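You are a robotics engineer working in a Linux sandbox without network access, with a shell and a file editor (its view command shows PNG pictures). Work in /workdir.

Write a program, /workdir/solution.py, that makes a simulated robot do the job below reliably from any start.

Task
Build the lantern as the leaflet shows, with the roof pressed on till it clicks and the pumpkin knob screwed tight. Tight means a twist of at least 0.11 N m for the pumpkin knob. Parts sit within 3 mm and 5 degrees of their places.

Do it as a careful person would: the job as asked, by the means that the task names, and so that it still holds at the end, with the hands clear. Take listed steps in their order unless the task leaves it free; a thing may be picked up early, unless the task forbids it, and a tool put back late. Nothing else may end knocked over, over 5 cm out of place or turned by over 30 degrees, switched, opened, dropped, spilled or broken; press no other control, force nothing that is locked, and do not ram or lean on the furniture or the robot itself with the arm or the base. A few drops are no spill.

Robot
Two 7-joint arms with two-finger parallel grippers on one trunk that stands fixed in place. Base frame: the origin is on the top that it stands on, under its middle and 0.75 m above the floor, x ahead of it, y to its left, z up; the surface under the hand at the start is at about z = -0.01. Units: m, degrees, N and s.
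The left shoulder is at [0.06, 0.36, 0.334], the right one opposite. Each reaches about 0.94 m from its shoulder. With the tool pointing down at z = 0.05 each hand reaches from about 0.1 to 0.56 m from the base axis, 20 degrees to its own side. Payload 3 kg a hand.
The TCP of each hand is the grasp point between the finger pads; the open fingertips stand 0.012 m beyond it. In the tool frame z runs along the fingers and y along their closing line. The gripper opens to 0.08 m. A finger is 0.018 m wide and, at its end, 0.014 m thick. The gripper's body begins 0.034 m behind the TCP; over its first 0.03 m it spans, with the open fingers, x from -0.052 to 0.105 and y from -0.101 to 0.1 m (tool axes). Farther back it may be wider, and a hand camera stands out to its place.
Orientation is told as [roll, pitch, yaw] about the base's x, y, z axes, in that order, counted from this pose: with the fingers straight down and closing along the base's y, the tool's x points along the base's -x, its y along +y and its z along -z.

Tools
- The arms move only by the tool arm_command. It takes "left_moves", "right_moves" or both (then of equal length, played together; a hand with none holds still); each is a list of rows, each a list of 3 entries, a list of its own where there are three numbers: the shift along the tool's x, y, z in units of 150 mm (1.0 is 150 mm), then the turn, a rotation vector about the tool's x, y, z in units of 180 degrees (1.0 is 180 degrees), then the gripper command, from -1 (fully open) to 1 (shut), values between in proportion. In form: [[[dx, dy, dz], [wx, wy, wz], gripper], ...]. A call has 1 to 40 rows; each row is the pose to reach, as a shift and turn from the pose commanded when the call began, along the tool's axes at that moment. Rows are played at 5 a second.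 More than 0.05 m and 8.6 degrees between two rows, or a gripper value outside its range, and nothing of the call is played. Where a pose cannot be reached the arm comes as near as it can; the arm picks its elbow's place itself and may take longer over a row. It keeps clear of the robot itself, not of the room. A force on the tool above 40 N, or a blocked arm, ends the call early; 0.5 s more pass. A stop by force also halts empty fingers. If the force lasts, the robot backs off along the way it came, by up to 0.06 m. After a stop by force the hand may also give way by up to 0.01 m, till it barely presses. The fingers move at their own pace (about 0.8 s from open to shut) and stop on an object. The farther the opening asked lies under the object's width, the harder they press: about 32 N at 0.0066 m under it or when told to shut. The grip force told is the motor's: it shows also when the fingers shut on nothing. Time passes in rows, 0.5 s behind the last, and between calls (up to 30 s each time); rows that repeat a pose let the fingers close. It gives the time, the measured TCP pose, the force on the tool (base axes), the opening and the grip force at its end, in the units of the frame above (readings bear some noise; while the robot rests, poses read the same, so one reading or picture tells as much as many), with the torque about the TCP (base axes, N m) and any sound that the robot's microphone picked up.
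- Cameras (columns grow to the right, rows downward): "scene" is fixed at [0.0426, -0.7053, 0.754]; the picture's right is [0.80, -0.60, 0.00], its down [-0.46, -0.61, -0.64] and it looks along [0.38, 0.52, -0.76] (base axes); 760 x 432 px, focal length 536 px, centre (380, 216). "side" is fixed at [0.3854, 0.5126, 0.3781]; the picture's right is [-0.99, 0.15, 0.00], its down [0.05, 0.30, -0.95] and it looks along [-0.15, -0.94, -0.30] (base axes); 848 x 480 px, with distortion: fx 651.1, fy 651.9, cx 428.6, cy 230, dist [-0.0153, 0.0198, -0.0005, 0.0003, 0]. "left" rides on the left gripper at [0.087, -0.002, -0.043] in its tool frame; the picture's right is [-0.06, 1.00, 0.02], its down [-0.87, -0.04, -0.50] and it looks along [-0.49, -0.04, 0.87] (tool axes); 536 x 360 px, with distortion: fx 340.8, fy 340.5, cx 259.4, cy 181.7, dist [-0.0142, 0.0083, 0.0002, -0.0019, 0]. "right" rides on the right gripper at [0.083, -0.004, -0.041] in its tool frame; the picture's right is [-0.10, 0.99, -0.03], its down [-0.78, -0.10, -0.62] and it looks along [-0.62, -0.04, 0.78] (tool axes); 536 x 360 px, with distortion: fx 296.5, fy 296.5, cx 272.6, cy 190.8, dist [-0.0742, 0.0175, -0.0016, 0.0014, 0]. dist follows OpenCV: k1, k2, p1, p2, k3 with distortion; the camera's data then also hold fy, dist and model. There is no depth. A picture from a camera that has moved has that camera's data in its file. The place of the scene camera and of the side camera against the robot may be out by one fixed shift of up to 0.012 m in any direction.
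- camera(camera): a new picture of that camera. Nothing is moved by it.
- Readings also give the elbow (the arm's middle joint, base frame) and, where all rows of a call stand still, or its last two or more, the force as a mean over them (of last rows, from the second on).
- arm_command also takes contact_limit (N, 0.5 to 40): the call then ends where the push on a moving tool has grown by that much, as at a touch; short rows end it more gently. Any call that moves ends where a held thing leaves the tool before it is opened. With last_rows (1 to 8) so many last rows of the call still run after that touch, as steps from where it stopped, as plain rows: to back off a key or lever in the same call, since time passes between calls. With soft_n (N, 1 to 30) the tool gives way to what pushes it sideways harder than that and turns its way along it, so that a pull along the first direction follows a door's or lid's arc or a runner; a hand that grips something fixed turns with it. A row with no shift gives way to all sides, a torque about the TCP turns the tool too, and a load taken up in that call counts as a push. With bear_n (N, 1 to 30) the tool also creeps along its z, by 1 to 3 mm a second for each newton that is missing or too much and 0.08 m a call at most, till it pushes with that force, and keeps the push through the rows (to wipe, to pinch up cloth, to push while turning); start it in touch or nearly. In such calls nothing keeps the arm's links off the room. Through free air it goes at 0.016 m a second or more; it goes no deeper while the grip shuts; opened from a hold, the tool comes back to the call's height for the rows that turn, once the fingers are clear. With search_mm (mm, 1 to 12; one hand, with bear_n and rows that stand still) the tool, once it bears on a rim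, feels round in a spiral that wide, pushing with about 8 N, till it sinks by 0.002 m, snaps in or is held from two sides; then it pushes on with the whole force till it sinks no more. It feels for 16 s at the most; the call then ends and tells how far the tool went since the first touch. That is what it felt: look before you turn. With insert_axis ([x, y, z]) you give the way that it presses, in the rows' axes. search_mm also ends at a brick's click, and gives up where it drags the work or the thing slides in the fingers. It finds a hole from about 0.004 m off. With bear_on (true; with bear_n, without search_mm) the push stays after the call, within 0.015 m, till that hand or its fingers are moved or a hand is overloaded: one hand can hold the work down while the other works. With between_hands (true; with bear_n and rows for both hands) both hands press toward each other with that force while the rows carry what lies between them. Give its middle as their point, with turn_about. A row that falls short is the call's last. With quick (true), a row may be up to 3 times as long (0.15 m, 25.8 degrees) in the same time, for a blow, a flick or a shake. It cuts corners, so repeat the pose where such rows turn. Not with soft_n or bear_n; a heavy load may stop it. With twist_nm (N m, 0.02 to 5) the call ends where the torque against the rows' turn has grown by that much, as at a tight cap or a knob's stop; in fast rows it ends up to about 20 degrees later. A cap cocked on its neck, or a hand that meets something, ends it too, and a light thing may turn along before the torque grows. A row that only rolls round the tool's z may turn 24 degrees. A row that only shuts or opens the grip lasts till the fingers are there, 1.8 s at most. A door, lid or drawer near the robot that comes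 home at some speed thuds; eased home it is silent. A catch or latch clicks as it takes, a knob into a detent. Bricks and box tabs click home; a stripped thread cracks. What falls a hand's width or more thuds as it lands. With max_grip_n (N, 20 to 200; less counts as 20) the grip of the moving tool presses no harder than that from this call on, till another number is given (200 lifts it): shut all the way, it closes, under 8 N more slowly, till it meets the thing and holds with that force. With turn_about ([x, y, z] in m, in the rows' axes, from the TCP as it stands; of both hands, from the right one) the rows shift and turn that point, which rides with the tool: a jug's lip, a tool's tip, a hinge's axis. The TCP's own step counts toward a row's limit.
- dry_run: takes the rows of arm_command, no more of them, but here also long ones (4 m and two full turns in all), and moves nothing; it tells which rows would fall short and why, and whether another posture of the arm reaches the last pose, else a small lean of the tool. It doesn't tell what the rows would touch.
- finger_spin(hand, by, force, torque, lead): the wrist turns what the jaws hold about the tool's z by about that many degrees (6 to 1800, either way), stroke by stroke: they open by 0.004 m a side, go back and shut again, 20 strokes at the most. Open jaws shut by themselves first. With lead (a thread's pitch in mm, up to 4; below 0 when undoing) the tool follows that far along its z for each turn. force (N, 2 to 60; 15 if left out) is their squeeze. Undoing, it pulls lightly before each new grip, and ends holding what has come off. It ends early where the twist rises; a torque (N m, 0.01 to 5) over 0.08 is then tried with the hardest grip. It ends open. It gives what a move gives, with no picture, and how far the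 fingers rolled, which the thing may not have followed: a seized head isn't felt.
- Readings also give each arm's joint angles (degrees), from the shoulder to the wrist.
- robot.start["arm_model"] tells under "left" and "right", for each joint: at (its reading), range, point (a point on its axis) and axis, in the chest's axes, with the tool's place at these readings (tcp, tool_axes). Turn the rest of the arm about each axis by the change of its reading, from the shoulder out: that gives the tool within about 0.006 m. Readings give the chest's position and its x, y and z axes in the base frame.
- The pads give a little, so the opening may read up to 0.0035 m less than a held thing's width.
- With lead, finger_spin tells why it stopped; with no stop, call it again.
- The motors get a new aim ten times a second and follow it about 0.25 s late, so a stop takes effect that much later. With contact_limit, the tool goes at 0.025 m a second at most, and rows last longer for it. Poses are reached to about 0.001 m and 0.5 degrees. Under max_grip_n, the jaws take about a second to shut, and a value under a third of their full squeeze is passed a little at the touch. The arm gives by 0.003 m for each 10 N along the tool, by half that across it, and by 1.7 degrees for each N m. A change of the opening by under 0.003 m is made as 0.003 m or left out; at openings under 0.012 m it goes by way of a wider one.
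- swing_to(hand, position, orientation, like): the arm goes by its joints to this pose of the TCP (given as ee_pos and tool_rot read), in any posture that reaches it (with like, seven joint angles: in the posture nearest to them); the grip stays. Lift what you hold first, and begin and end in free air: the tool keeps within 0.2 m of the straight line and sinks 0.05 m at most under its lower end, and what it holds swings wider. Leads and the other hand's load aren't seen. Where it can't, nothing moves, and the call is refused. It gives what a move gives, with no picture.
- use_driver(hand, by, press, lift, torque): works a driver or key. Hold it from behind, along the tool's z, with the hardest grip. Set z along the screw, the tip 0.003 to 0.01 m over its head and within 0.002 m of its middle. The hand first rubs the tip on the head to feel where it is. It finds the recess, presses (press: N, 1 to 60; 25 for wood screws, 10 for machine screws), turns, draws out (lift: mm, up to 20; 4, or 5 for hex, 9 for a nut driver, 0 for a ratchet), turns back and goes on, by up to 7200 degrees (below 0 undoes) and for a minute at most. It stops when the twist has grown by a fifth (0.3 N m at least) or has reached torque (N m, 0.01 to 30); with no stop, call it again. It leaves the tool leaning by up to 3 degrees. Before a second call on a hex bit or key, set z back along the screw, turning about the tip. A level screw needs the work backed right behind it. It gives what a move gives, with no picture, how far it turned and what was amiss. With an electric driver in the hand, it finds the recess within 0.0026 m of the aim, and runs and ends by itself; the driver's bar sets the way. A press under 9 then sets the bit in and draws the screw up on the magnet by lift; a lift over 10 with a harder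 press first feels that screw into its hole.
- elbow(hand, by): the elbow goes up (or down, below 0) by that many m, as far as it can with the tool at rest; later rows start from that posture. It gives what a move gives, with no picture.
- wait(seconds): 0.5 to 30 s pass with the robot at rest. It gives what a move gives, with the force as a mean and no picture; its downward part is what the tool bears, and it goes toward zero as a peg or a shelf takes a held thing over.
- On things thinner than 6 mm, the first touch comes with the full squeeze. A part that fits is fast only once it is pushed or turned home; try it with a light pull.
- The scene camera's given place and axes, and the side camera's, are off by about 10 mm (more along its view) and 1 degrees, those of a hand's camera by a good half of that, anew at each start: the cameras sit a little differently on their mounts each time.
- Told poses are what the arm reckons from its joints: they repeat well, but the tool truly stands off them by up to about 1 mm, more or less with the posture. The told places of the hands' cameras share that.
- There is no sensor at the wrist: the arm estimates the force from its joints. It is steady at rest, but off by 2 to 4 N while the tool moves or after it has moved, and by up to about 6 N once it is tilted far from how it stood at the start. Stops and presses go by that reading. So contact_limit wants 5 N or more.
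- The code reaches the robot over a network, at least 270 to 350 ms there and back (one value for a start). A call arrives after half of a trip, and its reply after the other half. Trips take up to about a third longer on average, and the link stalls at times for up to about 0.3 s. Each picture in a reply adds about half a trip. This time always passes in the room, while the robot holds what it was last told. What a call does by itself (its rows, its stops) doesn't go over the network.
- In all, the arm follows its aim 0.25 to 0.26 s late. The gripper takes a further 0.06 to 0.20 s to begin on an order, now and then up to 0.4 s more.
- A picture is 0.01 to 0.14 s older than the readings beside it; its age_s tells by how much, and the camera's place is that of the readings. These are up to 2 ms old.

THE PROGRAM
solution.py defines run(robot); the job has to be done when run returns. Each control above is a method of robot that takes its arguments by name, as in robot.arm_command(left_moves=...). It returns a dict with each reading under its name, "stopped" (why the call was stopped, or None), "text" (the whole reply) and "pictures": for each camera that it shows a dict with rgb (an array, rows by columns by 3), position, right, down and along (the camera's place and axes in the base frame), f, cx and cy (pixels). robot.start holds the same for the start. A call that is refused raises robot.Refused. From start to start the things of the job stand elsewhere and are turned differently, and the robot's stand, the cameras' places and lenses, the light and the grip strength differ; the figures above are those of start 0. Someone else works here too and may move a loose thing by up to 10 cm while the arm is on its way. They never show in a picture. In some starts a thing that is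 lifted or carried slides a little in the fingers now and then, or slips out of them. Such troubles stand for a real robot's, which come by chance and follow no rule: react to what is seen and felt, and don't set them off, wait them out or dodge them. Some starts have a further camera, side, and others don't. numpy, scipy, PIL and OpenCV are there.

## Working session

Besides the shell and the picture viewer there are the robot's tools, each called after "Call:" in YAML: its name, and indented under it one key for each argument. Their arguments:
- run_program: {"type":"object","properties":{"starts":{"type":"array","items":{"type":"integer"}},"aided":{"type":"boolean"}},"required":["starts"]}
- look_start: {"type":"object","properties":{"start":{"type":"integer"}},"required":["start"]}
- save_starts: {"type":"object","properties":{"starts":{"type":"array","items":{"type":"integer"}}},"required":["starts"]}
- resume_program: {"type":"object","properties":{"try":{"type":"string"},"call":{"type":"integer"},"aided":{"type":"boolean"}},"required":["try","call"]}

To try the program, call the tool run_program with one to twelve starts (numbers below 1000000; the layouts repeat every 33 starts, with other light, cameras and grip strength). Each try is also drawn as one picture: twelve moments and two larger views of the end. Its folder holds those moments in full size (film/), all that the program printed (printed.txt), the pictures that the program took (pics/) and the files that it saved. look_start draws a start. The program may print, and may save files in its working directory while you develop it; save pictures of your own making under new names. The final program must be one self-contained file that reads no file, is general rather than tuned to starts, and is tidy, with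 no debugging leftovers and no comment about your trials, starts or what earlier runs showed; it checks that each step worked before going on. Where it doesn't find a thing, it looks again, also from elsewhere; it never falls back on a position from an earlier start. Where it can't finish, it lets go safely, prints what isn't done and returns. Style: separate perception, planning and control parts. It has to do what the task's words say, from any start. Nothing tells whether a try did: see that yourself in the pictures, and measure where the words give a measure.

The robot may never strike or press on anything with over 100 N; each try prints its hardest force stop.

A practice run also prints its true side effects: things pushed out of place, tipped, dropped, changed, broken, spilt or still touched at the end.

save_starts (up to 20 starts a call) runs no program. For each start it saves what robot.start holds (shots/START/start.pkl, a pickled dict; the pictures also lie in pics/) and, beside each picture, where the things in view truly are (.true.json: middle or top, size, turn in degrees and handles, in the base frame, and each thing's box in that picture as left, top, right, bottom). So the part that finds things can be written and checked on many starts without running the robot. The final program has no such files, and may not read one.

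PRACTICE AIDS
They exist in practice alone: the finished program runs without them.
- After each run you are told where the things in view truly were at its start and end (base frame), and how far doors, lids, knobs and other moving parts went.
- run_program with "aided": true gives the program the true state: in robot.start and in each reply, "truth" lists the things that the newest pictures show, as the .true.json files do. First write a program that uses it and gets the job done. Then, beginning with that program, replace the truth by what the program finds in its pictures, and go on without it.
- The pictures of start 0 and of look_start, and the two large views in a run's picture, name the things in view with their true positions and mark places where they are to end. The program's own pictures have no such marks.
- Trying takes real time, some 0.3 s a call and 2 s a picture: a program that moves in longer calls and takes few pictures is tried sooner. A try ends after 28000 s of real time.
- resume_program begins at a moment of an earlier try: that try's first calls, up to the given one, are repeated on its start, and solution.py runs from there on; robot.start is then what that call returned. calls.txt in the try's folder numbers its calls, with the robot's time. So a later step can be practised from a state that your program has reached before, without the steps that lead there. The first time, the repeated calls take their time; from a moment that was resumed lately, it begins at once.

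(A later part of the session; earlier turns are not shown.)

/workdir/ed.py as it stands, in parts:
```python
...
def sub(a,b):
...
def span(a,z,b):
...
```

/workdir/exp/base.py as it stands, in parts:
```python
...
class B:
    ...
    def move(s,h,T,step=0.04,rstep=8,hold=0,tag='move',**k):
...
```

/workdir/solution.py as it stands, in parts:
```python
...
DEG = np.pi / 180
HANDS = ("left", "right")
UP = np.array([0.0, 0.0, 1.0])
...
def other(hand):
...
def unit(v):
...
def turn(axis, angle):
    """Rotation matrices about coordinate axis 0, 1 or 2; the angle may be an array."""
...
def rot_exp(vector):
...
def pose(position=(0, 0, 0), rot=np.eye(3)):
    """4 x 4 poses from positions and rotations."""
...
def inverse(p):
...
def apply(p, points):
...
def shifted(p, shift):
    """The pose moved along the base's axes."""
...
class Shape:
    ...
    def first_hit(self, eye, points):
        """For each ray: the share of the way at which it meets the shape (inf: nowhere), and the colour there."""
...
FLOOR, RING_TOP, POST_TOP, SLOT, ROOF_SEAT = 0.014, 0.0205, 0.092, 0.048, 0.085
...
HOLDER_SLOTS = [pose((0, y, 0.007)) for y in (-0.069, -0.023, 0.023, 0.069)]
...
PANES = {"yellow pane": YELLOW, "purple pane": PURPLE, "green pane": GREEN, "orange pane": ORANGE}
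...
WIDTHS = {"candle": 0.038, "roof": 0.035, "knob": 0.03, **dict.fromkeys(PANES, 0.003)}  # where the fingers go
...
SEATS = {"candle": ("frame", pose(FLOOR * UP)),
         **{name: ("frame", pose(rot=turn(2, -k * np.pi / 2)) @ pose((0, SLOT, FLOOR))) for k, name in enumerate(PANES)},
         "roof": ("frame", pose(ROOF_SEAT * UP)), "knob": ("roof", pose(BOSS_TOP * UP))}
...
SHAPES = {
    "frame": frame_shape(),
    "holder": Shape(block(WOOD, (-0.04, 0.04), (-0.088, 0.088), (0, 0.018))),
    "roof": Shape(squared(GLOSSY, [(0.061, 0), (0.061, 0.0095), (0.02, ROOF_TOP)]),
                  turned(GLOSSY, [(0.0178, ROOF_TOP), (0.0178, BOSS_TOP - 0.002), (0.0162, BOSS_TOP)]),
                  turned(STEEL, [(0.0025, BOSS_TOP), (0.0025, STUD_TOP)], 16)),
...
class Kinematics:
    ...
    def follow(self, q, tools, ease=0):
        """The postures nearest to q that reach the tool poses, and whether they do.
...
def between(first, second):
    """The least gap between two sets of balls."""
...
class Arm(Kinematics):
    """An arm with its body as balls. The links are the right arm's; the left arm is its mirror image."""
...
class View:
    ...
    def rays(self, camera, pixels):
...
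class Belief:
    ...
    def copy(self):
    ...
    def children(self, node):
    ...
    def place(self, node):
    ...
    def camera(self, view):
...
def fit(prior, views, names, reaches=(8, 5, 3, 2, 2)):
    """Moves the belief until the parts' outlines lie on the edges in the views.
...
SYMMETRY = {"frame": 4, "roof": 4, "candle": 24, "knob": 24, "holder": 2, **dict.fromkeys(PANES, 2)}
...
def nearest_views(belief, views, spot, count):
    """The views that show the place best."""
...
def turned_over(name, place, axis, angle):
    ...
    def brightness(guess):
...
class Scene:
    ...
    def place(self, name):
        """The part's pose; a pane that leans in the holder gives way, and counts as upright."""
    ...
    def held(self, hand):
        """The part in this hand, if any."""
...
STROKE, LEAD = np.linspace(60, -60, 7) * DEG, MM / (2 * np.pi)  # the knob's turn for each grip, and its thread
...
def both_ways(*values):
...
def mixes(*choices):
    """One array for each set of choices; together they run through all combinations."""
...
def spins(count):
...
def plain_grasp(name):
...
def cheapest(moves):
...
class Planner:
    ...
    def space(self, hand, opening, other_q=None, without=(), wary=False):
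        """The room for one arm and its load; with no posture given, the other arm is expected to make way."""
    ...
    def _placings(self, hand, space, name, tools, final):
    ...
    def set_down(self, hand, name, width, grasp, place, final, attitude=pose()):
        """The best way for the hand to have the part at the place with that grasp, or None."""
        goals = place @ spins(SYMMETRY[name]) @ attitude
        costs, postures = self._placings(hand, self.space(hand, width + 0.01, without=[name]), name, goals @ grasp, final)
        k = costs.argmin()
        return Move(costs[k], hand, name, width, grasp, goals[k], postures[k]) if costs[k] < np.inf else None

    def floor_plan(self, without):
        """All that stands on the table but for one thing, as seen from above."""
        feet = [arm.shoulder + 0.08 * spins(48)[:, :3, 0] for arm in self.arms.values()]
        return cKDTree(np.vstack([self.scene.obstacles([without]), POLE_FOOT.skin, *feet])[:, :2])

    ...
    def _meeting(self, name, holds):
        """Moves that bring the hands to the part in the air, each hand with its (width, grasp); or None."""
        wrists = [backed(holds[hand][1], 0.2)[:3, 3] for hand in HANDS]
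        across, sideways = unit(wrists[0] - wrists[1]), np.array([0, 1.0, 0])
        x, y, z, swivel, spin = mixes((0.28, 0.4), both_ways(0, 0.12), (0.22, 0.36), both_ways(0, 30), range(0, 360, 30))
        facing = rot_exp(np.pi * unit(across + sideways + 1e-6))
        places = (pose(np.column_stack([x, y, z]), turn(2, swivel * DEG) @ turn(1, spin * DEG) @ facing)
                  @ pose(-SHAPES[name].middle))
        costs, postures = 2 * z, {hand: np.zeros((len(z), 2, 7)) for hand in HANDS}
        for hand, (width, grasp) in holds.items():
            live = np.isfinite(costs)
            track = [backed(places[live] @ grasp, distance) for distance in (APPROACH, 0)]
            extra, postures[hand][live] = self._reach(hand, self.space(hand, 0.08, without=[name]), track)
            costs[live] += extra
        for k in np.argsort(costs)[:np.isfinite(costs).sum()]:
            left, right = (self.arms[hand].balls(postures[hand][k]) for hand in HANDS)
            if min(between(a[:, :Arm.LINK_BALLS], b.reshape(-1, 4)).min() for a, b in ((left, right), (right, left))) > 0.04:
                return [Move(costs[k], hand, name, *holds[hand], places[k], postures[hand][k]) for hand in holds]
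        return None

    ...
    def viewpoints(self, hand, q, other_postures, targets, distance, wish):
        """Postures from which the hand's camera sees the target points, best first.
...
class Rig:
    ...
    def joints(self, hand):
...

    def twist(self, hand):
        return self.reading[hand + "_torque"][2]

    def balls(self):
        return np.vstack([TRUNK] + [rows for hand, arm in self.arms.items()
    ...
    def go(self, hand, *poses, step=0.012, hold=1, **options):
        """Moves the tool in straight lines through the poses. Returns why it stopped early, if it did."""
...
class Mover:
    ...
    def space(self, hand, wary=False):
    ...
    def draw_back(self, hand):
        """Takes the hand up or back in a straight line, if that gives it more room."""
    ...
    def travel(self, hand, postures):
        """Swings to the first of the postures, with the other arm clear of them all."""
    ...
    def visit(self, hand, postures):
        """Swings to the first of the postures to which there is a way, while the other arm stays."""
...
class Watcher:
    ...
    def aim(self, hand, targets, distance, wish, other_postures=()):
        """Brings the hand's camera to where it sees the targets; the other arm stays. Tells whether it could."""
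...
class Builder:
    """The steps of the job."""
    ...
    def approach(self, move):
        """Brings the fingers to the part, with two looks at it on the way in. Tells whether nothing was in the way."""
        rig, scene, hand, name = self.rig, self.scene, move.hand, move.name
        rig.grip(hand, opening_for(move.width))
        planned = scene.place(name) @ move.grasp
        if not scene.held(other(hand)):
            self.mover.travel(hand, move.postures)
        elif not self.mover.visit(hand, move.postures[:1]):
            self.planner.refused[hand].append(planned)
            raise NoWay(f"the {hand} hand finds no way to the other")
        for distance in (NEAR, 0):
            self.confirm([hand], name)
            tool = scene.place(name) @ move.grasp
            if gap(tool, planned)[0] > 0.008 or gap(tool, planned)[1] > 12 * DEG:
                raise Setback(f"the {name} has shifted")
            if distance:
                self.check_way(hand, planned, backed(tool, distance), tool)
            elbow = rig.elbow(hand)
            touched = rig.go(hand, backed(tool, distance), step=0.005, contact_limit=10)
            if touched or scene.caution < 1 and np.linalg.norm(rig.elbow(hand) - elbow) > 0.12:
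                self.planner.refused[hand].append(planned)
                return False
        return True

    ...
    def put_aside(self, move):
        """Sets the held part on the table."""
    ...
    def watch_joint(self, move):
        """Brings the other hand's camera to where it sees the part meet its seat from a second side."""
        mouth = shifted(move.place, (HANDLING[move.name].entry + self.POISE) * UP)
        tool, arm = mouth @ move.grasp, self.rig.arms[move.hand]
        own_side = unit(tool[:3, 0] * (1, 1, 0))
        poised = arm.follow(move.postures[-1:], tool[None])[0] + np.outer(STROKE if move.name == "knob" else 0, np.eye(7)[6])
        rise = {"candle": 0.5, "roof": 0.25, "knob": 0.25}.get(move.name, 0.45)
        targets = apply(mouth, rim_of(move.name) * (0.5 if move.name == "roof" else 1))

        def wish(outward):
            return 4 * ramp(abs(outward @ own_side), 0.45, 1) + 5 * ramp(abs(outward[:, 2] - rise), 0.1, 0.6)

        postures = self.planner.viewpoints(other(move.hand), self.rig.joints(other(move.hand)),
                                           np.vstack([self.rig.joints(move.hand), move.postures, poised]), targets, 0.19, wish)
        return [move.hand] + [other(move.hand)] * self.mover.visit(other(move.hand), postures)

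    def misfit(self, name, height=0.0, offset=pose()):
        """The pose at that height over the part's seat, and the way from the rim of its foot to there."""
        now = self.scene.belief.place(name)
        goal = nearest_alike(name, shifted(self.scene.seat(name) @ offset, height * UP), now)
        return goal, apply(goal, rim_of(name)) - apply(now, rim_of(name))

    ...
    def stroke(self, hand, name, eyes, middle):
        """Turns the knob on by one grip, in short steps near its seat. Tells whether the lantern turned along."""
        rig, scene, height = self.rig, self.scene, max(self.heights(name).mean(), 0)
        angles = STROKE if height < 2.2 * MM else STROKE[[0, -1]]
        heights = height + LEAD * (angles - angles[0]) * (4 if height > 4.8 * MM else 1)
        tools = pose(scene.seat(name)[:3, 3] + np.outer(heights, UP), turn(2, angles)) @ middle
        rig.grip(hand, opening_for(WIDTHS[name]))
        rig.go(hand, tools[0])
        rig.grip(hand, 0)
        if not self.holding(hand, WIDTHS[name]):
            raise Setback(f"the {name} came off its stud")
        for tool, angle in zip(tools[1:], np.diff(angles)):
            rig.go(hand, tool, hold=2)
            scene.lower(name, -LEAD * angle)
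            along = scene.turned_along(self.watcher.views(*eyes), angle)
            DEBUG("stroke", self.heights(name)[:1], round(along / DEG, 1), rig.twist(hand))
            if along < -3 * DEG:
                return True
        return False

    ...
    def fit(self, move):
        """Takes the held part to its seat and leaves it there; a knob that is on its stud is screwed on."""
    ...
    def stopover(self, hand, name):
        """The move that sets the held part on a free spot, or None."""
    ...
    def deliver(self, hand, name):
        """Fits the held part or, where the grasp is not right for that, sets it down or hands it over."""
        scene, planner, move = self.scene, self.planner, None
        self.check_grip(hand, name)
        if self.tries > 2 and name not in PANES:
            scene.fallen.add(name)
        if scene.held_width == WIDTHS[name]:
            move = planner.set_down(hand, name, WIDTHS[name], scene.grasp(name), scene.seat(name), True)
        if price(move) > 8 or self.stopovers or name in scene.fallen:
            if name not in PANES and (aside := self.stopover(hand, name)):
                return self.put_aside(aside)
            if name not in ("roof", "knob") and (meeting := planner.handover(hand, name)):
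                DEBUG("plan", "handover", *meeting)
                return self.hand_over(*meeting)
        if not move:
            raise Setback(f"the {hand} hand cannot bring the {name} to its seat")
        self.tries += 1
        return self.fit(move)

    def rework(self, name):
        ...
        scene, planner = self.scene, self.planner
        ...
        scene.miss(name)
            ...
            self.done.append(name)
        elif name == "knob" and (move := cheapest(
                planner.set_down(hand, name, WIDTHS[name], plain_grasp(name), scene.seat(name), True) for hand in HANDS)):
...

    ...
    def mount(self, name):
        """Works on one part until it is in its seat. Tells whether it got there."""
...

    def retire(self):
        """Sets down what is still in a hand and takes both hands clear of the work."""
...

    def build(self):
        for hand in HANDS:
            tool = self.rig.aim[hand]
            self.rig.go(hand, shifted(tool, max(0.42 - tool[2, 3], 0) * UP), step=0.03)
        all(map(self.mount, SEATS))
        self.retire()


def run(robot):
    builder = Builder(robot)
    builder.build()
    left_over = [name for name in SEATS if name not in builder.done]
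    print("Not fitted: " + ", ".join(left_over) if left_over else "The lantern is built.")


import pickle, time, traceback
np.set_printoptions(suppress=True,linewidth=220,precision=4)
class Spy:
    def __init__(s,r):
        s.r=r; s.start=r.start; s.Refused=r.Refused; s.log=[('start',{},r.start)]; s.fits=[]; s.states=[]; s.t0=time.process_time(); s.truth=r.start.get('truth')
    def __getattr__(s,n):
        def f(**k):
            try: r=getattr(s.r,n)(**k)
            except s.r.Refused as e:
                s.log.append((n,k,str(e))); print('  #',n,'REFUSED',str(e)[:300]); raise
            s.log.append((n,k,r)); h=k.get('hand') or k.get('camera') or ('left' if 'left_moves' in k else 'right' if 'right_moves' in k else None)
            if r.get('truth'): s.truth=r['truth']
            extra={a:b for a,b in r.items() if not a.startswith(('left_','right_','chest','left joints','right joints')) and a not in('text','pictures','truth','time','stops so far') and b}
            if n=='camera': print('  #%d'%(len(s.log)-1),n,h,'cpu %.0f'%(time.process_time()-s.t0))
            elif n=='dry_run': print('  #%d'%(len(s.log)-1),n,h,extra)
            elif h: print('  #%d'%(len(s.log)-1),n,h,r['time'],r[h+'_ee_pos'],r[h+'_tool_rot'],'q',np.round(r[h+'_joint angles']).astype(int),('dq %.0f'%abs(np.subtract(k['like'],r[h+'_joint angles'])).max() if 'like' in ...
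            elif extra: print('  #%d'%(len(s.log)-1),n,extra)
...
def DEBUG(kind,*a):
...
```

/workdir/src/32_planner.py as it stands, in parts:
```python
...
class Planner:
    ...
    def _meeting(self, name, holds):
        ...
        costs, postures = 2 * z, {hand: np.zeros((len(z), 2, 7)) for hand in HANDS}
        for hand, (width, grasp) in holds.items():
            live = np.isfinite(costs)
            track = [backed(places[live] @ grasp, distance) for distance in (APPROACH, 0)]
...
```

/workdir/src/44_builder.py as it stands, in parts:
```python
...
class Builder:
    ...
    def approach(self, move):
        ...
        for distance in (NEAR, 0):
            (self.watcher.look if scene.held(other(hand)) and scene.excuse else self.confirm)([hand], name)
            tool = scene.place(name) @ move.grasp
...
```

```bash
cd /workdir && cat src/12_parts.py && sed -n 1,40p src/25_fallen.py && cat src/28_scene.py
```

```text
BLACK, GLOSSY, STEEL, ORANGE, YELLOW, GREEN, PURPLE, CREAM, GOLD, WOOD, VIVID = range(11)
FLOOR, RING_TOP, POST_TOP, SLOT, ROOF_SEAT = 0.014, 0.0205, 0.092, 0.048, 0.085
ROOF_TOP, BOSS_TOP, STUD_TOP = 0.033, 0.0534, 0.062
PANE_HALF, PANE_TOP = 0.0445, 0.077
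HOLDER_SLOTS = [pose((0, y, 0.007)) for y in (-0.069, -0.023, 0.023, 0.069)]

# In the leaflet's order, which also runs clockwise round the frame as seen from above.
PANES = {"yellow pane": YELLOW, "purple pane": PURPLE, "green pane": GREEN, "orange pane": ORANGE}

KNOB_LEANS = np.array([0, 69, 142]) * DEG  # it comes to rest on its foot, on its side or on its stem
WIDTHS = {"candle": 0.038, "roof": 0.035, "knob": 0.03, **dict.fromkeys(PANES, 0.003)}  # where the fingers go

# A dark spot of each pane's picture, as (x, z), where a pane that is upside down would be clear.
# The cobweb looks the same both ways up.
MOTIFS = {"yellow pane": (0.02, 0.021), "purple pane": (0.019, 0.047),
          "green pane": (0, PANE_TOP / 2), "orange pane": (0.004, 0.019)}

# Where each part belongs, in the order of the work: (the part that takes it, its pose there).
SEATS = {"candle": ("frame", pose(FLOOR * UP)),
         **{name: ("frame", pose(rot=turn(2, -k * np.pi / 2)) @ pose((0, SLOT, FLOOR))) for k, name in enumerate(PANES)},
         "roof": ("frame", pose(ROOF_SEAT * UP)), "knob": ("roof", pose(BOSS_TOP * UP))}


def frame_shape():
    solids = [squared(BLACK, [(0.058, 0), (0.058, FLOOR - MM), (0.057, FLOOR)]),
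              turned(GOLD, [(0.0235, RING_TOP - 0.3 * MM), (0.0235, RING_TOP)], 48),
              turned(BLACK, [(0.0195, RING_TOP), (0.0195, RING_TOP + 0.01 * MM)], 48)]
    post, inner, rib, wall = (0.045, 0.055), (0.0415, 0.046), (0.0415, 0.051), (0.05, 0.055)
    solids += [block(BLACK, xs, ys, (FLOOR, POST_TOP - 0.3 * MM), yaw) for yaw in np.arange(4) * np.pi / 2
               for xs, ys in ((post, post), (inner, inner), (rib, wall), (wall, rib))]
    return Shape(*solids)


SHAPES = {
    "frame": frame_shape(),
    "holder": Shape(block(WOOD, (-0.04, 0.04), (-0.088, 0.088), (0, 0.018))),
    "roof": Shape(squared(GLOSSY, [(0.061, 0), (0.061, 0.0095), (0.02, ROOF_TOP)]),
                  turned(GLOSSY, [(0.0178, ROOF_TOP), (0.0178, BOSS_TOP - 0.002), (0.0162, BOSS_TOP)]),
                  turned(STEEL, [(0.0025, BOSS_TOP), (0.0025, STUD_TOP)], 16)),
    "candle": Shape(turned(CREAM, [(0.019, 0), (0.019, 0.055)], 48),
                    turned(GOLD, [(0.002, 0.053), (0.0045, 0.06), (0.0007, 0.071)], 12)),
    "knob": Shape(turned(ORANGE, [(0.0157 * np.cos(a), 0.013 + 0.012 * np.sin(a))
                                  for a in np.linspace(-1.2, 1.2, 9)], 24),
                  turned(ORANGE, [(0.0098, 0), (0.0098, 0.006)], 24),
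                  turned(GREEN, [(0.0026, 0.022), (0.0021, 0.029)], 12)),
    **{name: Shape(block(colour, (-PANE_HALF, PANE_HALF), (-0.0015, 0.0015), (0, PANE_TOP), gloss=16 * DEG))
       for name, colour in PANES.items()},
}
FULL_HOLDER = Shape(Solid(VIVID, SHAPES["holder"].solids[0].corners),
                    *(Solid(VIVID, apply(slot, SHAPES["green pane"].solids[0].corners)) for slot in HOLDER_SLOTS))


def unexplained_colour(belief, view, name):
    """Two maps at half size: how much a pixel speaks for or against the part, and the depth of the other parts."""
    camera, pixels = belief.camera(view), view.grid(2)
    rgb, ends = view.colours(pixels), camera[:3, 3] + unit(view.rays(camera, pixels)).reshape(-1, 3)
    depths, colours = np.stack([SHAPES[part].first_hit(apply(inverse(place), camera[:3, 3]), apply(inverse(place), ends))
                                for part, place in belief.places().items() if part != name], 1)
    explained = np.isfinite(depths.min(0)) * likenesses(np.choose(depths.argmin(0), colours), rgb.reshape(-1, 3))
    like = likeness(SHAPES[name].solids[0].colour, rgb)
    like = np.maximum(like, ndimage.binary_fill_holes(like > 0.4)) * (1 - 0.6 * explained.reshape(like.shape))
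    return (like - 0.4).astype(np.float32), depths.min(0).reshape(like.shape).astype(np.float32)


def best_cover(belief, maps, solid, spot, rng, count=400):
    """The pose near the spot, in any attitude, in which the solid covers its colour best in the maps of the views."""
    points, normals = solid.patches(160, rng)
    middles, rots = np.tile(spot + 0.02 * UP, (count, 1)), rot_exp(rng.normal(0, 3, (count, 3)))
    for scatter in np.geomspace(1, 0.04, 16):
        fresh = scatter * rng.random((count, 1))
        middles, rots = middles + rng.normal(0, 0.03, (count, 3)) * fresh, rot_exp(rng.normal(0, 0.7, (count, 3)) * fresh) @ rots
        middles[:, 2] = np.maximum(middles[:, 2], spot[2] - ((solid.corners - solid.middle) @ rots[:, 2].T).min(0))
        surface, scores = middles[:, None] + (points - solid.middle) @ np.swapaxes(rots, 1, 2), np.zeros(count)
        for view, (gain, depth) in maps.items():
            camera = belief.camera(view)
            (pixels, shown), sight = view.project(camera, surface), camera[:3, 3] - surface
            shown &= sample(depth, pixels / 2, cv2.INTER_NEAREST) > np.linalg.norm(sight, axis=-1)
            scores += (sample(gain, pixels / 2) * shown * (unit(sight) @ rots * normals).sum(-1).clip(0)).sum(1)
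        fittest = np.argsort(-scores)[np.arange(count) // 6]
        middles, rots = middles[fittest], rots[fittest]
    return pose(middles[0], rots[0]) @ pose(-solid.middle)


def turned_over(name, place, axis, angle):
    middle = SHAPES[name].solids[0].middle
    return place @ pose(middle, turn(axis, angle)) @ pose(-middle)


def laid_down(name, place, top, level=0.0):
    """The part turned about its middle until that direction points up, and lowered to the level."""
    middle = SHAPES[name].solids[0].middle
    rot = rot_exp(unit(np.cross(top, UP)) * np.arccos(np.clip(top[2], -1, 1))) @ place[:3, :3]
class Scene:
    """What is known about the table: where the parts are and what else stands there."""

    STANCE = spread(0.5, 0.5, 0.5, 0.08, 0.08, 0.08)
    GRIP = spread(0.5, 0.1, 0.5, 0.15, 0.5, 0.15)
    CLOSE, FAR = (12, 8, 5, 3, 2, 2), (30, 22, 15, 10, 6, 3, 2, 2)  # how far a fit looks for edges, in pixels

    def __init__(self):
        self.belief, self.stances, self.serial = Belief(), {}, itertools.count()
        self.clutter, self.mapped, self.homes, self.fallen = np.zeros((0, 4)), False, {}, set()
        self.missing = [name for name in CUES if name not in PANES]
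        self.excuse, self.caution, self.held_width = 0.0, 1.0, 0.0
        self.belief.put("table", None, pose((0, 0, -0.005)), spread(0, 0, 8))
        for hand in HANDS:
            self.belief.put(hand, None, pose(), spread(4, 4, 5, 0.5, 0.5, 0.5))

    def level(self):
        return self.belief.place("table")[2, 3]

    def seat(self, name):
        return self.belief.place(SEATS[name][0]) @ SEATS[name][1]

    def place(self, name):
        """The part's pose; a pane that leans in the holder gives way, and counts as upright."""
        place = self.belief.place(name)
        if self.belief.parents[name] != "holder":
            return place
        return upright(*apply(place, 0.005 * UP) - 0.005 * UP, yaw_of(place))

    def base_of(self, name):
        """The thing on the table that carries the part, or the part itself."""
        return self.belief.chain(name)[1]

    def held(self, hand):
        """The part in this hand, if any."""
        holds = hand in self.stances and self.belief.parents.get("grip") == self.stances[hand][0]
        return self.belief.children("grip")[0] if holds else None

    def grasp(self, name):
        """The tool's pose in the frame of the part that it holds."""
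        return inverse(self.belief.poses["grip"] @ self.belief.poses[name])

    def stand(self, hand, q, told):
        """Notes a hand's posture. The error of its told pose changes as far as the posture does."""
        belief, node = self.belief, next(self.serial)
        if hand in self.stances:
            old, old_q, old_told = self.stances[hand]
            share = np.exp(-np.linalg.norm(q - old_q) / (200 * DEG) - 0.01)
            kept = blend(pose(), inverse(old_told) @ belief.poses[old], share)
            belief.put(node, None, told @ kept, self.STANCE * np.sqrt(1 - share ** 2))
            belief.inherit(node, old, share)
            belief.parents = {child: node if parent == old else parent for child, parent in belief.parents.items()}
        else:
            belief.put(node, None, told, self.STANCE)
        self.stances[hand] = node, q, told
        return node

    def play(self, name):
        return play(name, self.belief.parents[name], self.belief.poses[name])

    def take(self, hand, name, grasp, width):
        self.belief.put("grip", self.stances[hand][0], pose(), self.GRIP)
        self.belief.put(name, "grip", inverse(grasp), np.zeros(6))
        self.fallen -= {name} - {"knob"}  # how a round knob sits in the fingers cannot be seen well enough
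        self.held_width = width
        self.unsettle(name)

    def leave(self, name, parent, local):
        """Notes that the part now stands on the table or in another part."""
        if self.belief.parents[name] == "grip":
            self.belief.drop("grip")
        self.belief.put(name, parent, local, play(name, parent, local) / (1 + 2 * (parent == "roof")))

    def miss(self, name):
        """Notes that the thing that carries the part has to be found again. A knob that has moved may have tipped."""
        if self.belief.parents[name] != "grip" and self.base_of(name) not in self.missing:
            self.missing.append(self.base_of(name))
            self.fallen |= {self.base_of(name)} & {"knob"}

    def lose(self, name):
        """Notes that the part may have fallen."""
        self.leave(name, "table", pose(self.belief.place(name)[:3, 3] * (1, 1, 0)))
        self.fallen.add(name)
        self.miss(name)

    def unsettle(self, name, scale=1.0):
        """Allows for the part to have slipped in the fingers or to have been nudged."""
        parent = self.belief.parents[name]
        if parent == "grip":
            wobble = 3 * (self.held_width != WIDTHS[name])
            self.belief.loosen("grip", scale * spread(2, 0, 2, wobble, 0.3 if name == "knob" else 3))
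            self.belief.loosen(name, scale * spread(0, 0, 0, yaw=4 * (name == "roof")))
        else:
            self.belief.loosen(self.base_of(name), scale * 0.3 * self.play(self.base_of(name)))
            if parent != "table":
                self.belief.loosen(name, min(scale, 1) * self.play(name))

    def _second_guesses(self, doubtful):
        """Beliefs from which to look again for these parts, and how far. A held part may have slid down."""
        for name in doubtful:
            self.unsettle(name, 3)
        guesses = [(self.belief.copy(), self.FAR)]
        for sag in (0.007, 0.014, 0.021) * any(self.belief.parents[name] == "grip" for name in doubtful):
            prior = self.belief.copy()
            prior.poses["grip"] = prior.poses["grip"] @ pose(prior.place("grip")[2, :3] * (-sag, 0, -sag))
            guesses.append((prior, self.CLOSE))
        return guesses

    def update(self, views, names):
        """Takes in the views. Returns those of the named parts, and of their bases, that should show but do not."""
        parents, guesses, trials, handicap = self.belief.parents, [(self.belief.copy(), self.CLOSE)], [], 0
        bases = [self.base_of(name) for name in names if parents[name] != "grip"]
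        for prior, reaches in guesses:
            belief, tally = fit(prior, views, prior.parts(), reaches)
            DEBUG("update", views, belief, tally, names)
            shown = [part for part, counts in tally.items() if counts[:, 1].sum() > 20]
            sought = [part for part in (*bases, *names) if part in shown or part in bases and part in names]
            merit = sum(support(tally[part]) for part in sought) - handicap
            trials.append((merit, prior, reaches, belief, tally, shown, sought))
            doubtful = [part for part in dict.fromkeys(sought) if support(tally[part]) < CONFIRMED]
            if doubtful and not handicap:
                handicap = 0.07 + 5 / max(20, *(tally[part][:, 1].sum() for part in doubtful))
                guesses += self._second_guesses(doubtful)
        _, prior, reaches, self.belief, tally, shown, sought = max(trials, key=lambda trial: trial[0])
        confirmed = [part for part, counts in tally.items()
                     if support(counts, max(self.excuse, 0.7 * (parents[part] != "table"))) > STILL_THERE]
        if set(shown) - set(confirmed):
            self.belief = fit(prior, views, confirmed, reaches)[0]
        DEBUG("chosen", views, self.belief)
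        return [part for part in sought if part not in confirmed]

    def lower(self, name, depth):
        """Notes that the part should have sunk by that much."""
        self.belief.poses[name] = shifted(self.belief.poses[name], -depth * UP)
        self.belief.loosen(name, np.pad((0.2, 0.2, 0.7), (0, 3)) * depth)

    def turned_along(self, views, angle):
        """Follows the frame, which may have turned clockwise by up to that angle. Returns how far it did."""
        self.age()
        before, trials = self.belief.poses["frame"], []
        group = [part for part in self.belief.parts() if "frame" in self.belief.chain(part)]
        for guess in np.arange(0, max(angle - 8 * DEG, -85 * DEG), -8 * DEG):
            prior = self.belief.copy()
            prior.poses["frame"] = before @ pose(rot=turn(2, guess))
            prior.loosen("frame", 0.3 * self.play("frame"))
            belief, tally = fit(prior, views, group, self.CLOSE)
            trials.append((support(np.vstack(list(tally.values()))), belief))
            DEBUG("update", views, belief, tally, [])
            if trials[-1][0] > 0.62:
                break
        self.belief = max(trials, key=lambda trial: trial[0])[1]
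        return wrap(yaw_of(inverse(before) @ self.belief.poses["frame"]), np.pi / 2)

    def age(self):
        """Lets old measurements fade, so that an error in them does not last."""
        belief, current = self.belief, [stance[0] for stance in self.stances.values()]
        for node in [node for node in belief.poses if isinstance(node, int) and node not in current]:
            belief.drop(node)
        for part in belief.children("table"):
            belief.loosen(part, 0.015 * self.play(part))
        for pane in belief.children("holder"):
            belief.loosen(pane, 0.25 * IN_HOLDER)

    def search(self, views, name):
        """Looks for a part anywhere on the table."""
        belief = find(self.belief, views, name, name in self.fallen)
        if belief:
            dragged = self.belief.place(name)[:3, 3] - self.homes[name] if name in self.homes else 0
            self.belief, self.homes[name] = belief, belief.place(name)[:3, 3] - dragged
            self.missing = [thing for thing in self.missing if thing != name]
        return belief is not None

    def obstacles(self, without=(), wary=False):
        """Points on everything, but for the given nodes and what they carry; if wary, also on what is only guessed."""
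        parts = [part for part in self.belief.parts() if not set(self.belief.chain(part)) & set(without)]
        return np.vstack([self.clutter[self.clutter[:, 3] <= max(self.caution, wary), :3]]
                         + [apply(self.place(part), SHAPES[part].skin) for part in parts])
```

```bash
cd /workdir && cat ed.py && awk 'length>120 {print FILENAME":"FNR": "$0}' src/*.py && sed -n 1,32p src/00_head.py && cat exp/x4.py | head -40
```

```text
import glob
def _find(a):
    hits=[f for f in glob.glob('/workdir/src/*.py')+['/workdir/exp/dev.py'] for _ in range(open(f).read().count(a))]
    if len(hits)!=1: print('EDIT FAILED',len(hits),repr(a[:90])); return None,None
    return hits[0],open(hits[0]).read()
def sub(a,b):
    f,s=_find(a)
    if f: open(f,'w').write(s.replace(a,b))
def span(a,z,b):
    f,s=_find(a)
    if f:
        i=s.index(a); j=s.find(z,i+1) if z else len(s)
        if j<0: print('EDIT FAILED end',repr(z)); open('/tmp/lost.txt','w').write(b); return
        open(f,'w').write(s[:i]+b+s[j:])
    else: open('/tmp/lost.txt','w').write(b)
src/12_parts.py:20:          **{name: ("frame", pose(rot=turn(2, -k * np.pi / 2)) @ pose((0, SLOT, FLOOR))) for k, name in enumerate(PANES)},
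src/15_robot.py:85:         self.body = [balls * np.where(np.arange(4) == 1 + k % 2, -self.outward, 1) for k, balls in enumerate(self.LINKS)]
src/24_search.py:109:     belief, near, local = prior.copy(), nearest_views(prior, views, guess[:3, 3], 5), inverse(prior.place(parent)) @ guess
src/25_fallen.py:5:     depths, colours = np.stack([SHAPES[part].first_hit(apply(inverse(place), camera[:3, 3]), apply(inverse(place), ends))
src/25_fallen.py:19:         middles, rots = middles + rng.normal(0, 0.03, (count, 3)) * fresh, rot_exp(rng.normal(0, 0.7, (count, 3)) * fresh) @ rots
src/25_fallen.py:52:     """Where the knob's stem points: to a spot greener than any blend of orange and grey, and away from its dark bore."""
src/25_fallen.py:82:         return np.mean([view.colours(pixels).max(-1) * shown + 0.5 * ~shown for view, (pixels, shown) in zip(views, seen)])
src/25_fallen.py:84:     return min((place, turned_over(name, place, 1, np.pi)), key=lambda guess: brightness(guess) - 0.15 * guess[2, 2] ** 3)
src/32_planner.py:139:         costs, postures = self._placings(hand, self.space(hand, width + 0.01, without=[name]), name, goals @ grasp, final)
src/32_planner.py:176:         x, y, z, swivel, spin = mixes((0.28, 0.4), both_ways(0, 0.12), (0.22, 0.36), both_ways(0, 30), range(0, 360, 30))
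src/32_planner.py:188:             if min(between(a[:, :Arm.LINK_BALLS], b.reshape(-1, 4)).min() for a, b in ((left, right), (right, left))) > 0.04:
src/42_mover.py:130:         return self.mover.visit(hand, self.planner.viewpoints(hand, self.rig.joints(hand), others, targets, distance, wish))
src/44_builder.py:43:             if name == names[0] and scene.belief.parents[name] != "grip" and scene.excuse and name != scene.base_of(name):
src/44_builder.py:166:         poised = arm.follow(move.postures[-1:], tool[None])[0] + np.outer(STROKE if move.name == "knob" else 0, np.eye(7)[6])
src/44_builder.py:174:                                            np.vstack([self.rig.joints(move.hand), move.postures, poised]), targets, 0.19, wish)
src/44_builder.py:360:                 planner.set_down(hand, name, WIDTHS[name], plain_grasp(name), scene.seat(name), True) for hand in HANDS)):
"""Builds the toy lantern: candle, four panes, roof and pumpkin knob.

The file has four parts: geometry, perception, planning and control.
Lengths are in metres and angles in radians, except where the robot is spoken to.
"""
import itertools
from collections import namedtuple
from contextlib import suppress

import cv2
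import numpy as np
from scipy import ndimage
from scipy.optimize import linear_sum_assignment
from scipy.spatial import ConvexHull, cKDTree
from scipy.spatial.transform import Rotation

# ======================================================================================
# GEOMETRY
# ======================================================================================

MM = 0.001
DEG = np.pi / 180
HANDS = ("left", "right")
UP = np.array([0.0, 0.0, 1.0])
TOOL_DOWN = np.diag([-1.0, 1.0, -1.0])
TABLE = np.array([(-0.1, -1.0), (0.7, 0.5)])  # the corners of the area that is searched
FENCE = np.array([(-0.4, -1.0), (0.62, 0.9)])  # the arms stay in here, clear of the walls
TALLEST = 0.28  # no thing on the table is higher


def other(hand):
    return HANDS[1 - HANDS.index(hand)]

def _run(robot):
    B=resumed(robot,'037_start6',580); B.scene.lose('knob')
    B.mount('knob'); B.retire(); print(B.done)
```

```bash
cd /workdir && cp -r src old/src_043pre && cat > /tmp/e.py <<'EOF'
from ed import *
sub('''         **{name: ("frame", pose(rot=turn(2, -k * np.pi / 2)) @ pose((0, SLOT, FLOOR))) for k, name in enumerate(PANES)},''',
'''         **{name: ("frame", pose(rot=turn(2, -k * np.pi / 2)) @ pose((0, SLOT, FLOOR)))
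            for k, name in enumerate(PANES)},''')
sub('''        self.body = [balls * np.where(np.arange(4) == 1 + k % 2, -self.outward, 1) for k, balls in enumerate(self.LINKS)]''',
'''        self.body = [balls * np.where(np.arange(4) == 1 + k % 2, -self.outward, 1)
                     for k, balls in enumerate(self.LINKS)]''')
sub('''    belief, near, local = prior.copy(), nearest_views(prior, views, guess[:3, 3], 5), inverse(prior.place(parent)) @ guess''',
'''    belief, local = prior.copy(), inverse(prior.place(parent)) @ guess
    near = nearest_views(prior, views, guess[:3, 3], 5)''')
sub('''    rgb, ends = view.colours(pixels), camera[:3, 3] + unit(view.rays(camera, pixels)).reshape(-1, 3)
    depths, colours = np.stack([SHAPES[part].first_hit(apply(inverse(place), camera[:3, 3]), apply(inverse(place), ends))''',
'''    rgb, eye = view.colours(pixels), camera[:3, 3]
    ends = eye + unit(view.rays(camera, pixels)).reshape(-1, 3)
    depths, colours = np.stack([SHAPES[part].first_hit(apply(inverse(place), eye), apply(inverse(place), ends))''')
sub('''        middles, rots = middles + rng.normal(0, 0.03, (count, 3)) * fresh, rot_exp(rng.normal(0, 0.7, (count, 3)) * fresh) @ rots''',
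'''        middles = middles + rng.normal(0, 0.03, (count, 3)) * fresh
        rots = rot_exp(rng.normal(0, 0.7, (count, 3)) * fresh) @ rots''')
sub('''    """Where the knob's stem points: to a spot greener than any blend of orange and grey, and away from its dark bore."""''',
'''    """Where the knob's stem points: to a spot greener than any blend of orange and grey, away from its dark bore."""''')
sub('''        return np.mean([view.colours(pixels).max(-1) * shown + 0.5 * ~shown for view, (pixels, shown) in zip(views, seen)])''',
'''        return np.mean([view.colours(pixels).max(-1) * shown + 0.5 * ~shown
                        for view, (pixels, shown) in zip(views, seen)])''')
sub('''    return min((place, turned_over(name, place, 1, np.pi)), key=lambda guess: brightness(guess) - 0.15 * guess[2, 2] ** 3)''',
'''    guesses = place, turned_over(name, place, 1, np.pi)
    return min(guesses, key=lambda guess: brightness(guess) - 0.15 * guess[2, 2] ** 3)''')
sub('''        goals = place @ spins(SYMMETRY[name]) @ attitude
        costs, postures = self._placings(hand, self.space(hand, width + 0.01, without=[name]), name, goals @ grasp, final)''',
'''        goals, space = place @ spins(SYMMETRY[name]) @ attitude, self.space(hand, width + 0.01, without=[name])
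        costs, postures = self._placings(hand, space, name, goals @ grasp, final)''')
sub('''        x, y, z, swivel, spin = mixes((0.28, 0.4), both_ways(0, 0.12), (0.22, 0.36), both_ways(0, 30), range(0, 360, 30))''',
'''        x, y, z, swivel, spin = mixes((0.28, 0.4), both_ways(0, 0.12), (0.22, 0.36),
                                      both_ways(0, 30), range(0, 360, 30))''')
sub('''            left, right = (self.arms[hand].balls(postures[hand][k]) for hand in HANDS)
            if min(between(a[:, :Arm.LINK_BALLS], b.reshape(-1, 4)).min() for a, b in ((left, right), (right, left))) > 0.04:''',
'''            pairs = itertools.permutations(self.arms[hand].balls(postures[hand][k]) for hand in HANDS)
            if min(between(one[:, :Arm.LINK_BALLS], two.reshape(-1, 4)).min() for one, two in pairs) > 0.04:''')
sub('''        return self.mover.visit(hand, self.planner.viewpoints(hand, self.rig.joints(hand), others, targets, distance, wish))''',
'''        postures = self.planner.viewpoints(hand, self.rig.joints(hand), others, targets, distance, wish)
        return self.mover.visit(hand, postures)''')
sub('''            if name == names[0] and scene.belief.parents[name] != "grip" and scene.excuse and name != scene.base_of(name):''',
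'''            if name == names[0] and scene.excuse and scene.belief.parents[name] not in ("grip", "table"):''')
sub('''        poised = arm.follow(move.postures[-1:], tool[None])[0] + np.outer(STROKE if move.name == "knob" else 0, np.eye(7)[6])
''','''        rolls = np.outer(STROKE if move.name == "knob" else 0, np.eye(7)[6])
        poised = arm.follow(move.postures[-1:], tool[None])[0] + rolls
        helper, busy = other(move.hand), np.vstack([self.rig.joints(move.hand), move.postures, poised])
''')
span('''        postures = self.planner.viewpoints(other(move.hand), self.rig.joints(other(move.hand)),''','''
    def misfit''','''        postures = self.planner.viewpoints(helper, self.rig.joints(helper), busy, targets, 0.19, wish)
        return [move.hand] + [helper] * self.mover.visit(helper, postures)
''')
span('''        elif name == "knob" and (move := cheapest(''','''            self.fit(move)''','''        elif name == "knob" and (move := planner.return_to(name)):
''')
sub('''    def floor_plan(self, without):''','''    def return_to(self, name):
        """The best way for a hand to go on working on a part that is in its seat, or None."""
        seat = self.scene.seat(name)
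        return cheapest(self.set_down(hand, name, WIDTHS[name], plain_grasp(name), seat, True) for hand in HANDS)

    def floor_plan(self, without):''')
sub('''        if not scene.held(other(hand)):
            self.mover.travel(hand, move.postures)''','''        offered = scene.held(other(hand))
        measure = self.watcher.look if offered and scene.excuse else self.confirm
        if not offered:
            self.mover.travel(hand, move.postures)''')
sub('''            (self.watcher.look if scene.held(other(hand)) and scene.excuse else self.confirm)([hand], name)''',
'''            measure([hand], name)''')
sub('''    def base_of(self, name):''','''    def free_slots(self):
        """The places in the holder where no pane stands."""
        taken = np.array([self.belief.poses[pane][1, 3] for pane in self.belief.children("holder")])
        return [self.belief.place("holder") @ slot for slot in HOLDER_SLOTS if all(abs(taken - slot[1, 3]) > 0.01)]

    def base_of(self, name):''')
span('''    def retire(self):''',None,'''    def build(self):
        for hand in HANDS:
            tool = self.rig.aim[hand]
            self.rig.go(hand, shifted(tool, max(0.42 - tool[2, 3], 0) * UP), step=0.03)
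        for name in SEATS:
            if not self.mount(name):
                break

    def retire(self):
        """Sets down what is still in a hand, a pane into the holder, and takes both hands clear of the work."""
        scene = self.scene
        for hand in filter(scene.held, HANDS):
            self.stopovers = scene.free_slots() if scene.held(hand) in PANES else []
            with suppress(Setback):
                if move := self.stopover(hand, scene.held(hand)):
                    self.put_aside(move)
        for hand in HANDS:
            with suppress(Setback):
                self.mover.draw_back(hand)


def run(robot):
    builder = Builder(robot)
    try:
        builder.build()
    except Exception as error:
        print("The work had to stop:", repr(error))
    builder.retire()
    left_over = [name for name in SEATS if name not in builder.done]
    print("Not fitted: " + ", ".join(left_over) if left_over else "The lantern is built.")
''')
sub('''    def twist(self, hand):
        return self.reading[hand + "_torque"][2]

''','')
sub('''round(along / DEG, 1), rig.twist(hand))''','''round(along / DEG, 1), rig.reading[hand + "_torque"][2])''')
EOF
PYTHONPATH=. python3 /tmp/e.py; cat > mk <<'EOF'
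#!/bin/bash
# mk [extra files]: builds solution.py from src plus extras; without extras, the DEBUG lines are left out
cd /workdir
if [ $# = 0 ]; then cat src/*.py | grep -v '^ *DEBUG(' > solution.py; else cat src/*.py "$@" > solution.py; fi
python3 -m py_compile solution.py
EOF
./mk; wc solution.py; grep -n "twist\b" exp/*.py | head; awk 'length>120 {print FILENAME":"FNR": "$0}' solution.py; python3 -m pyflakes solution.py 2>&1 | head; python3 -m pycodestyle --max-line-length=120 solution.py 2>&1 | head
python3 - <<'EOF'
import ast,re,collections
s=open('/workdir/solution.py').read(); t=ast.parse(s)
names=set()
for n in ast.walk(t):
    if isinstance(n,(ast.FunctionDef,ast.ClassDef)): names.add(n.name)
    if isinstance(n,ast.Name) and isinstance(n.ctx,ast.Store): names.add(n.id)
    if isinstance(n,ast.Attribute) and isinstance(n.ctx,ast.Store): names.add(n.attr)
    if isinstance(n,ast.arg): names.add(n.arg)
print([n for n in names if len(re.findall(r'\b'+n+r'\b',s))<2])
# unused locals
for f in ast.walk(t):
    if isinstance(f,ast.FunctionDef):
        st={n.id for n in ast.walk(f) if isinstance(n,ast.Name) and isinstance(n.ctx,ast.Store)}|{a.arg for a in f.args.args}
        ld={n.id for n in ast.walk(f) if isinstance(n,ast.Name) and isinstance(n.ctx,ast.Load)}
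        u=st-ld-{'_','self'}
        if u: print(f.name,u)
L=s.split('\n')
for i,l in enumerate(L):
    if re.match(r'(def|class) ',l) and not (L[i-1]=='' and L[i-2]=='' and L[i-3]!=''): print('blank',i+1,l)
EOF
```

```text
  2560  15676 133421 solution.py
python3.13: No module named pyflakes
python3.13: No module named pycodestyle
[]
_meeting {'width'}
press {'eyes'}
start_thread {'eyes'}
blank 1277 def crowding(room, least, plenty):
blank 1857 class Setback(Exception):
```

```bash
cd /workdir && cat > /tmp/e.py <<'EOF'
from ed import *
sub('''        for hand, (width, grasp) in holds.items():
            live''','''        for hand, (_, grasp) in holds.items():
            live''')
EOF
PYTHONPATH=. python3 /tmp/e.py; grep -n "_run\|^def run" exp/dev.py; cat > exp/x9.py <<'EOF'

_deliver=Builder.deliver
def _bad(self,hand,name):
    if name=='yellow pane': raise ValueError('test')
    return _deliver(self,hand,name)
Builder.deliver=_bad
EOF
./mk exp/dev.py exp/x9.py && echo ok
```

```text
17:            elif n=='dry_run': print('  #%d'%(len(s.log)-1),n,h,extra)
39:_run=run
40:def run(robot):
43:    try: _run(SPY)
ok
```

Call:
run_program:
  starts: [0,1,2]
  aided: true

```text
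start 0: the program ran to its end; ended at 285 s after 169 calls; force stops 0; side effects: none; picture: runs/043_start0/film.png
truly, at the start (base frame, m): lantern frame middle [0.293, -0.24, 0.036], turned -95.0 degrees; battery candle middle [0.054, -0.24, 0.026], turned -137.0 degrees; orange pane middle [0.349, 0.002, 0.035], turned 125.0 degrees; green pane middle [0.273, -0.05, 0.035], turned -55.0 degrees; purple pane middle [0.236, -0.076, 0.035], turned -55.0 degrees; yellow pane middle [0.315, -0.021, 0.035], turned 125.0 degrees; lantern roof middle [0.233, -0.436, 0.021], turned -85.0 degrees; pumpkin knob middle [0.328, -0.361, 0.005], turned -142.0 degrees; lantern leaflet middle [0.586, -0.286, 0.123], turned -97.0 degrees; thumb knob middle [0.406, 0.062, 0.01], turned 81.0 degrees; pane holder middle [0.294, -0.036, -0.001], turned -55.0 degrees; green spider leg middle [0.375, 0.139, 0.023], turned -95.0 degrees; sweet dish middle [0.481, 0.188, 0.005], turned 85.0 degrees; green spider leg middle [0.333, 0.142, 0.023], turned -95.0 degrees
truly, at the end (base frame, m): lantern frame middle [0.293, -0.24, 0.036], turned -95.0 degrees; battery candle middle [0.292, -0.24, 0.04], turned -97.0 degrees; orange pane middle [0.349, 0.002, 0.035], turned 125.0 degrees; green pane middle [0.273, -0.05, 0.035], turned -55.0 degrees; purple pane middle [0.236, -0.076, 0.035], turned -55.0 degrees; yellow pane middle [0.314, -0.022, 0.035], turned 125.0 degrees; lantern roof middle [0.233, -0.436, 0.021], turned -85.0 degrees; pumpkin knob middle [0.328, -0.361, 0.005], turned -142.0 degrees; pane holder middle [0.294, -0.035, -0.001], turned -55.0 degrees; thumb knob middle [0.406, 0.062, 0.01], turned 81.0 degrees; green spider leg middle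 [0.333, 0.142, 0.023], turned -95.0 degrees; green spider leg middle [0.291, 0.146, 0.023], turned -95.0 degrees; green spider leg middle [0.375, 0.139, 0.023], turned -95.0 degrees; green spider leg middle [0.249, 0.149, 0.023], turned -95.0 degrees; green leg holder middle [0.314, 0.172, 0.003], turned -95.0 degrees; skeleton arm middle [0.217, -0.584, 0.086], turned -95.0 degrees

start 1: the program ran to its end; ended at 211 s after 127 calls; force stops 0; side effects: none; picture: runs/043_start1/film.png
truly, at the start (base frame, m): lantern frame middle [0.362, -0.481, 0.042], turned -85.0 degrees; battery candle middle [0.449, -0.59, 0.031], turned -3.0 degrees; orange pane middle [0.308, -0.336, 0.04], turned 81.0 degrees; green pane middle [0.403, -0.351, 0.04], turned 81.0 degrees; purple pane middle [0.444, -0.357, 0.04], turned -99.0 degrees; yellow pane middle [0.353, -0.343, 0.04], turned -99.0 degrees; lantern roof middle [0.182, -0.625, 0.027], turned -23.0 degrees; pumpkin knob middle [0.45, -0.464, 0.01], turned 179.0 degrees; spider leaflet middle [0.618, 0.122, 0.128], turned -86.0 degrees; pane holder middle [0.378, -0.347, 0.005], turned -99.0 degrees; sweet dish middle [0.472, -0.059, 0.01], turned 94.0 degrees; lantern leaflet middle [0.632, -0.407, 0.128], turned -92.0 degrees; thumb knob middle [0.43, -0.143, 0.015], turned 96.0 degrees; green spider leg middle [0.373, -0.109, 0.028], turned -86.0 degrees; skeleton arm middle [0.329, -0.847, 0.091], turned -86.0 degrees; skeleton arm middle [0.285, -0.85, 0.091], turned -86.0 degrees
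truly, at the end (base frame, m): lantern frame middle [0.362, -0.481, 0.042], turned -85.0 degrees; battery candle middle [0.363, -0.48, 0.045], turned -164.0 degrees; orange pane middle [0.307, -0.336, 0.04], turned 81.0 degrees; green pane middle [0.402, -0.351, 0.04], turned 81.0 degrees; purple pane middle [0.443, -0.357, 0.04], turned -99.0 degrees; yellow pane middle [0.352, -0.341, 0.04], turned -99.0 degrees; lantern roof middle [0.182, -0.625, 0.027], turned -23.0 degrees; pumpkin knob middle [0.45, -0.464, 0.01], turned 179.0 degrees; pane holder middle [0.377, -0.347, 0.005], turned -99.0 degrees; thumb knob middle [0.43, -0.143, 0.015], turned 96.0 degrees; green spider leg middle [0.331, -0.111, 0.028], turned -86.0 degrees; green spider leg middle [0.373, -0.109, 0.028], turned -86.0 degrees; green spider leg middle [0.289, -0.114, 0.028], turned -86.0 degrees; green spider leg middle [0.247, -0.117, 0.028], turned -86.0 degrees; green leg holder middle [0.308, -0.085, 0.008], turned -86.0 degrees; lantern leaflet middle [0.632, -0.407, 0.128], turned -92.0 degrees

start 2: the program ran to its end; ended at 196 s after 126 calls; force stops 0; side effects: none; picture: runs/043_start2/film.png
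truly, at the start (base frame, m): lantern frame middle [0.328, -0.143, 0.039], turned -30.0 degrees; battery candle middle [0.143, -0.075, 0.028], turned 46.0 degrees; orange pane middle [0.27, 0.025, 0.037], turned 84.0 degrees; green pane middle [0.366, 0.015, 0.037], turned 84.0 degrees; purple pane middle [0.407, 0.01, 0.037], turned -96.0 degrees; yellow pane middle [0.316, 0.02, 0.037], turned -96.0 degrees; lantern roof middle [0.332, -0.311, 0.024], turned -100.0 degrees; pumpkin knob middle [0.176, -0.197, 0.007], turned 163.0 degrees; lantern leaflet middle [0.593, -0.085, 0.125], turned -77.0 degrees; skeleton arm middle [0.316, -0.529, 0.088], turned -84.0 degrees; skeleton leaflet middle [0.527, -0.667, 0.125], turned -79.0 degrees; thumb knob middle [0.417, 0.125, 0.012], turned 98.0 degrees; limb holder middle [0.272, -0.537, 0.028], turned -84.0 degrees; pane holder middle [0.341, 0.018, 0.002], turned -96.0 degrees; sweet dish middle [0.435, 0.253, 0.007], turned 97.0 degrees; green spider leg middle [0.337, 0.211, 0.025], turned -84.0 degrees
truly, at the end (base frame, m): lantern frame middle [0.328, -0.143, 0.039], turned -30.0 degrees; battery candle middle [0.328, -0.144, 0.042], turned 122.0 degrees; orange pane middle [0.27, 0.025, 0.037], turned 84.0 degrees; green pane middle [0.366, 0.015, 0.037], turned 84.0 degrees; purple pane middle [0.407, 0.01, 0.037], turned -96.0 degrees; yellow pane middle [0.315, 0.021, 0.037], turned -96.0 degrees; lantern roof middle [0.332, -0.311, 0.024], turned -100.0 degrees; pumpkin knob middle [0.176, -0.197, 0.007], turned 163.0 degrees; pane holder middle [0.341, 0.018, 0.002], turned -96.0 degrees; thumb knob middle [0.417, 0.125, 0.012], turned 98.0 degrees; green spider leg middle [0.295, 0.207, 0.025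], turned -84.0 degrees; green spider leg middle [0.337, 0.211, 0.025], turned -84.0 degrees; green spider leg middle [0.253, 0.203, 0.025], turned -84.0 degrees; green spider leg middle [0.211, 0.198, 0.025], turned -84.0 degrees; green leg holder middle [0.271, 0.233, 0.005], turned -84.0 degrees; skeleton arm middle [0.316, -0.529, 0.088], turned -84.0 degrees
```

```bash
cd /workdir && tail -qn2 runs/043_start*/printed.txt | cut -c1-150; ./mk && cp -r src old/src_044 && cp solution.py old/final_044.py && md5sum solution.py && grep -c DEBUG solution.py; grep -n "open(\|pickle\|truth" solution.py
```

```text
Not fitted: yellow pane, purple pane, green pane, orange pane, roof, knob
                                                                                                                                                      
Not fitted: yellow pane, purple pane, green pane, orange pane, roof, knob
                                                                                                                                                      
Not fitted: yellow pane, purple pane, green pane, orange pane, roof, knob
                                                                                                                                                      
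0d2e9a616ee117eb434779cad9d23c68  solution.py
0
```

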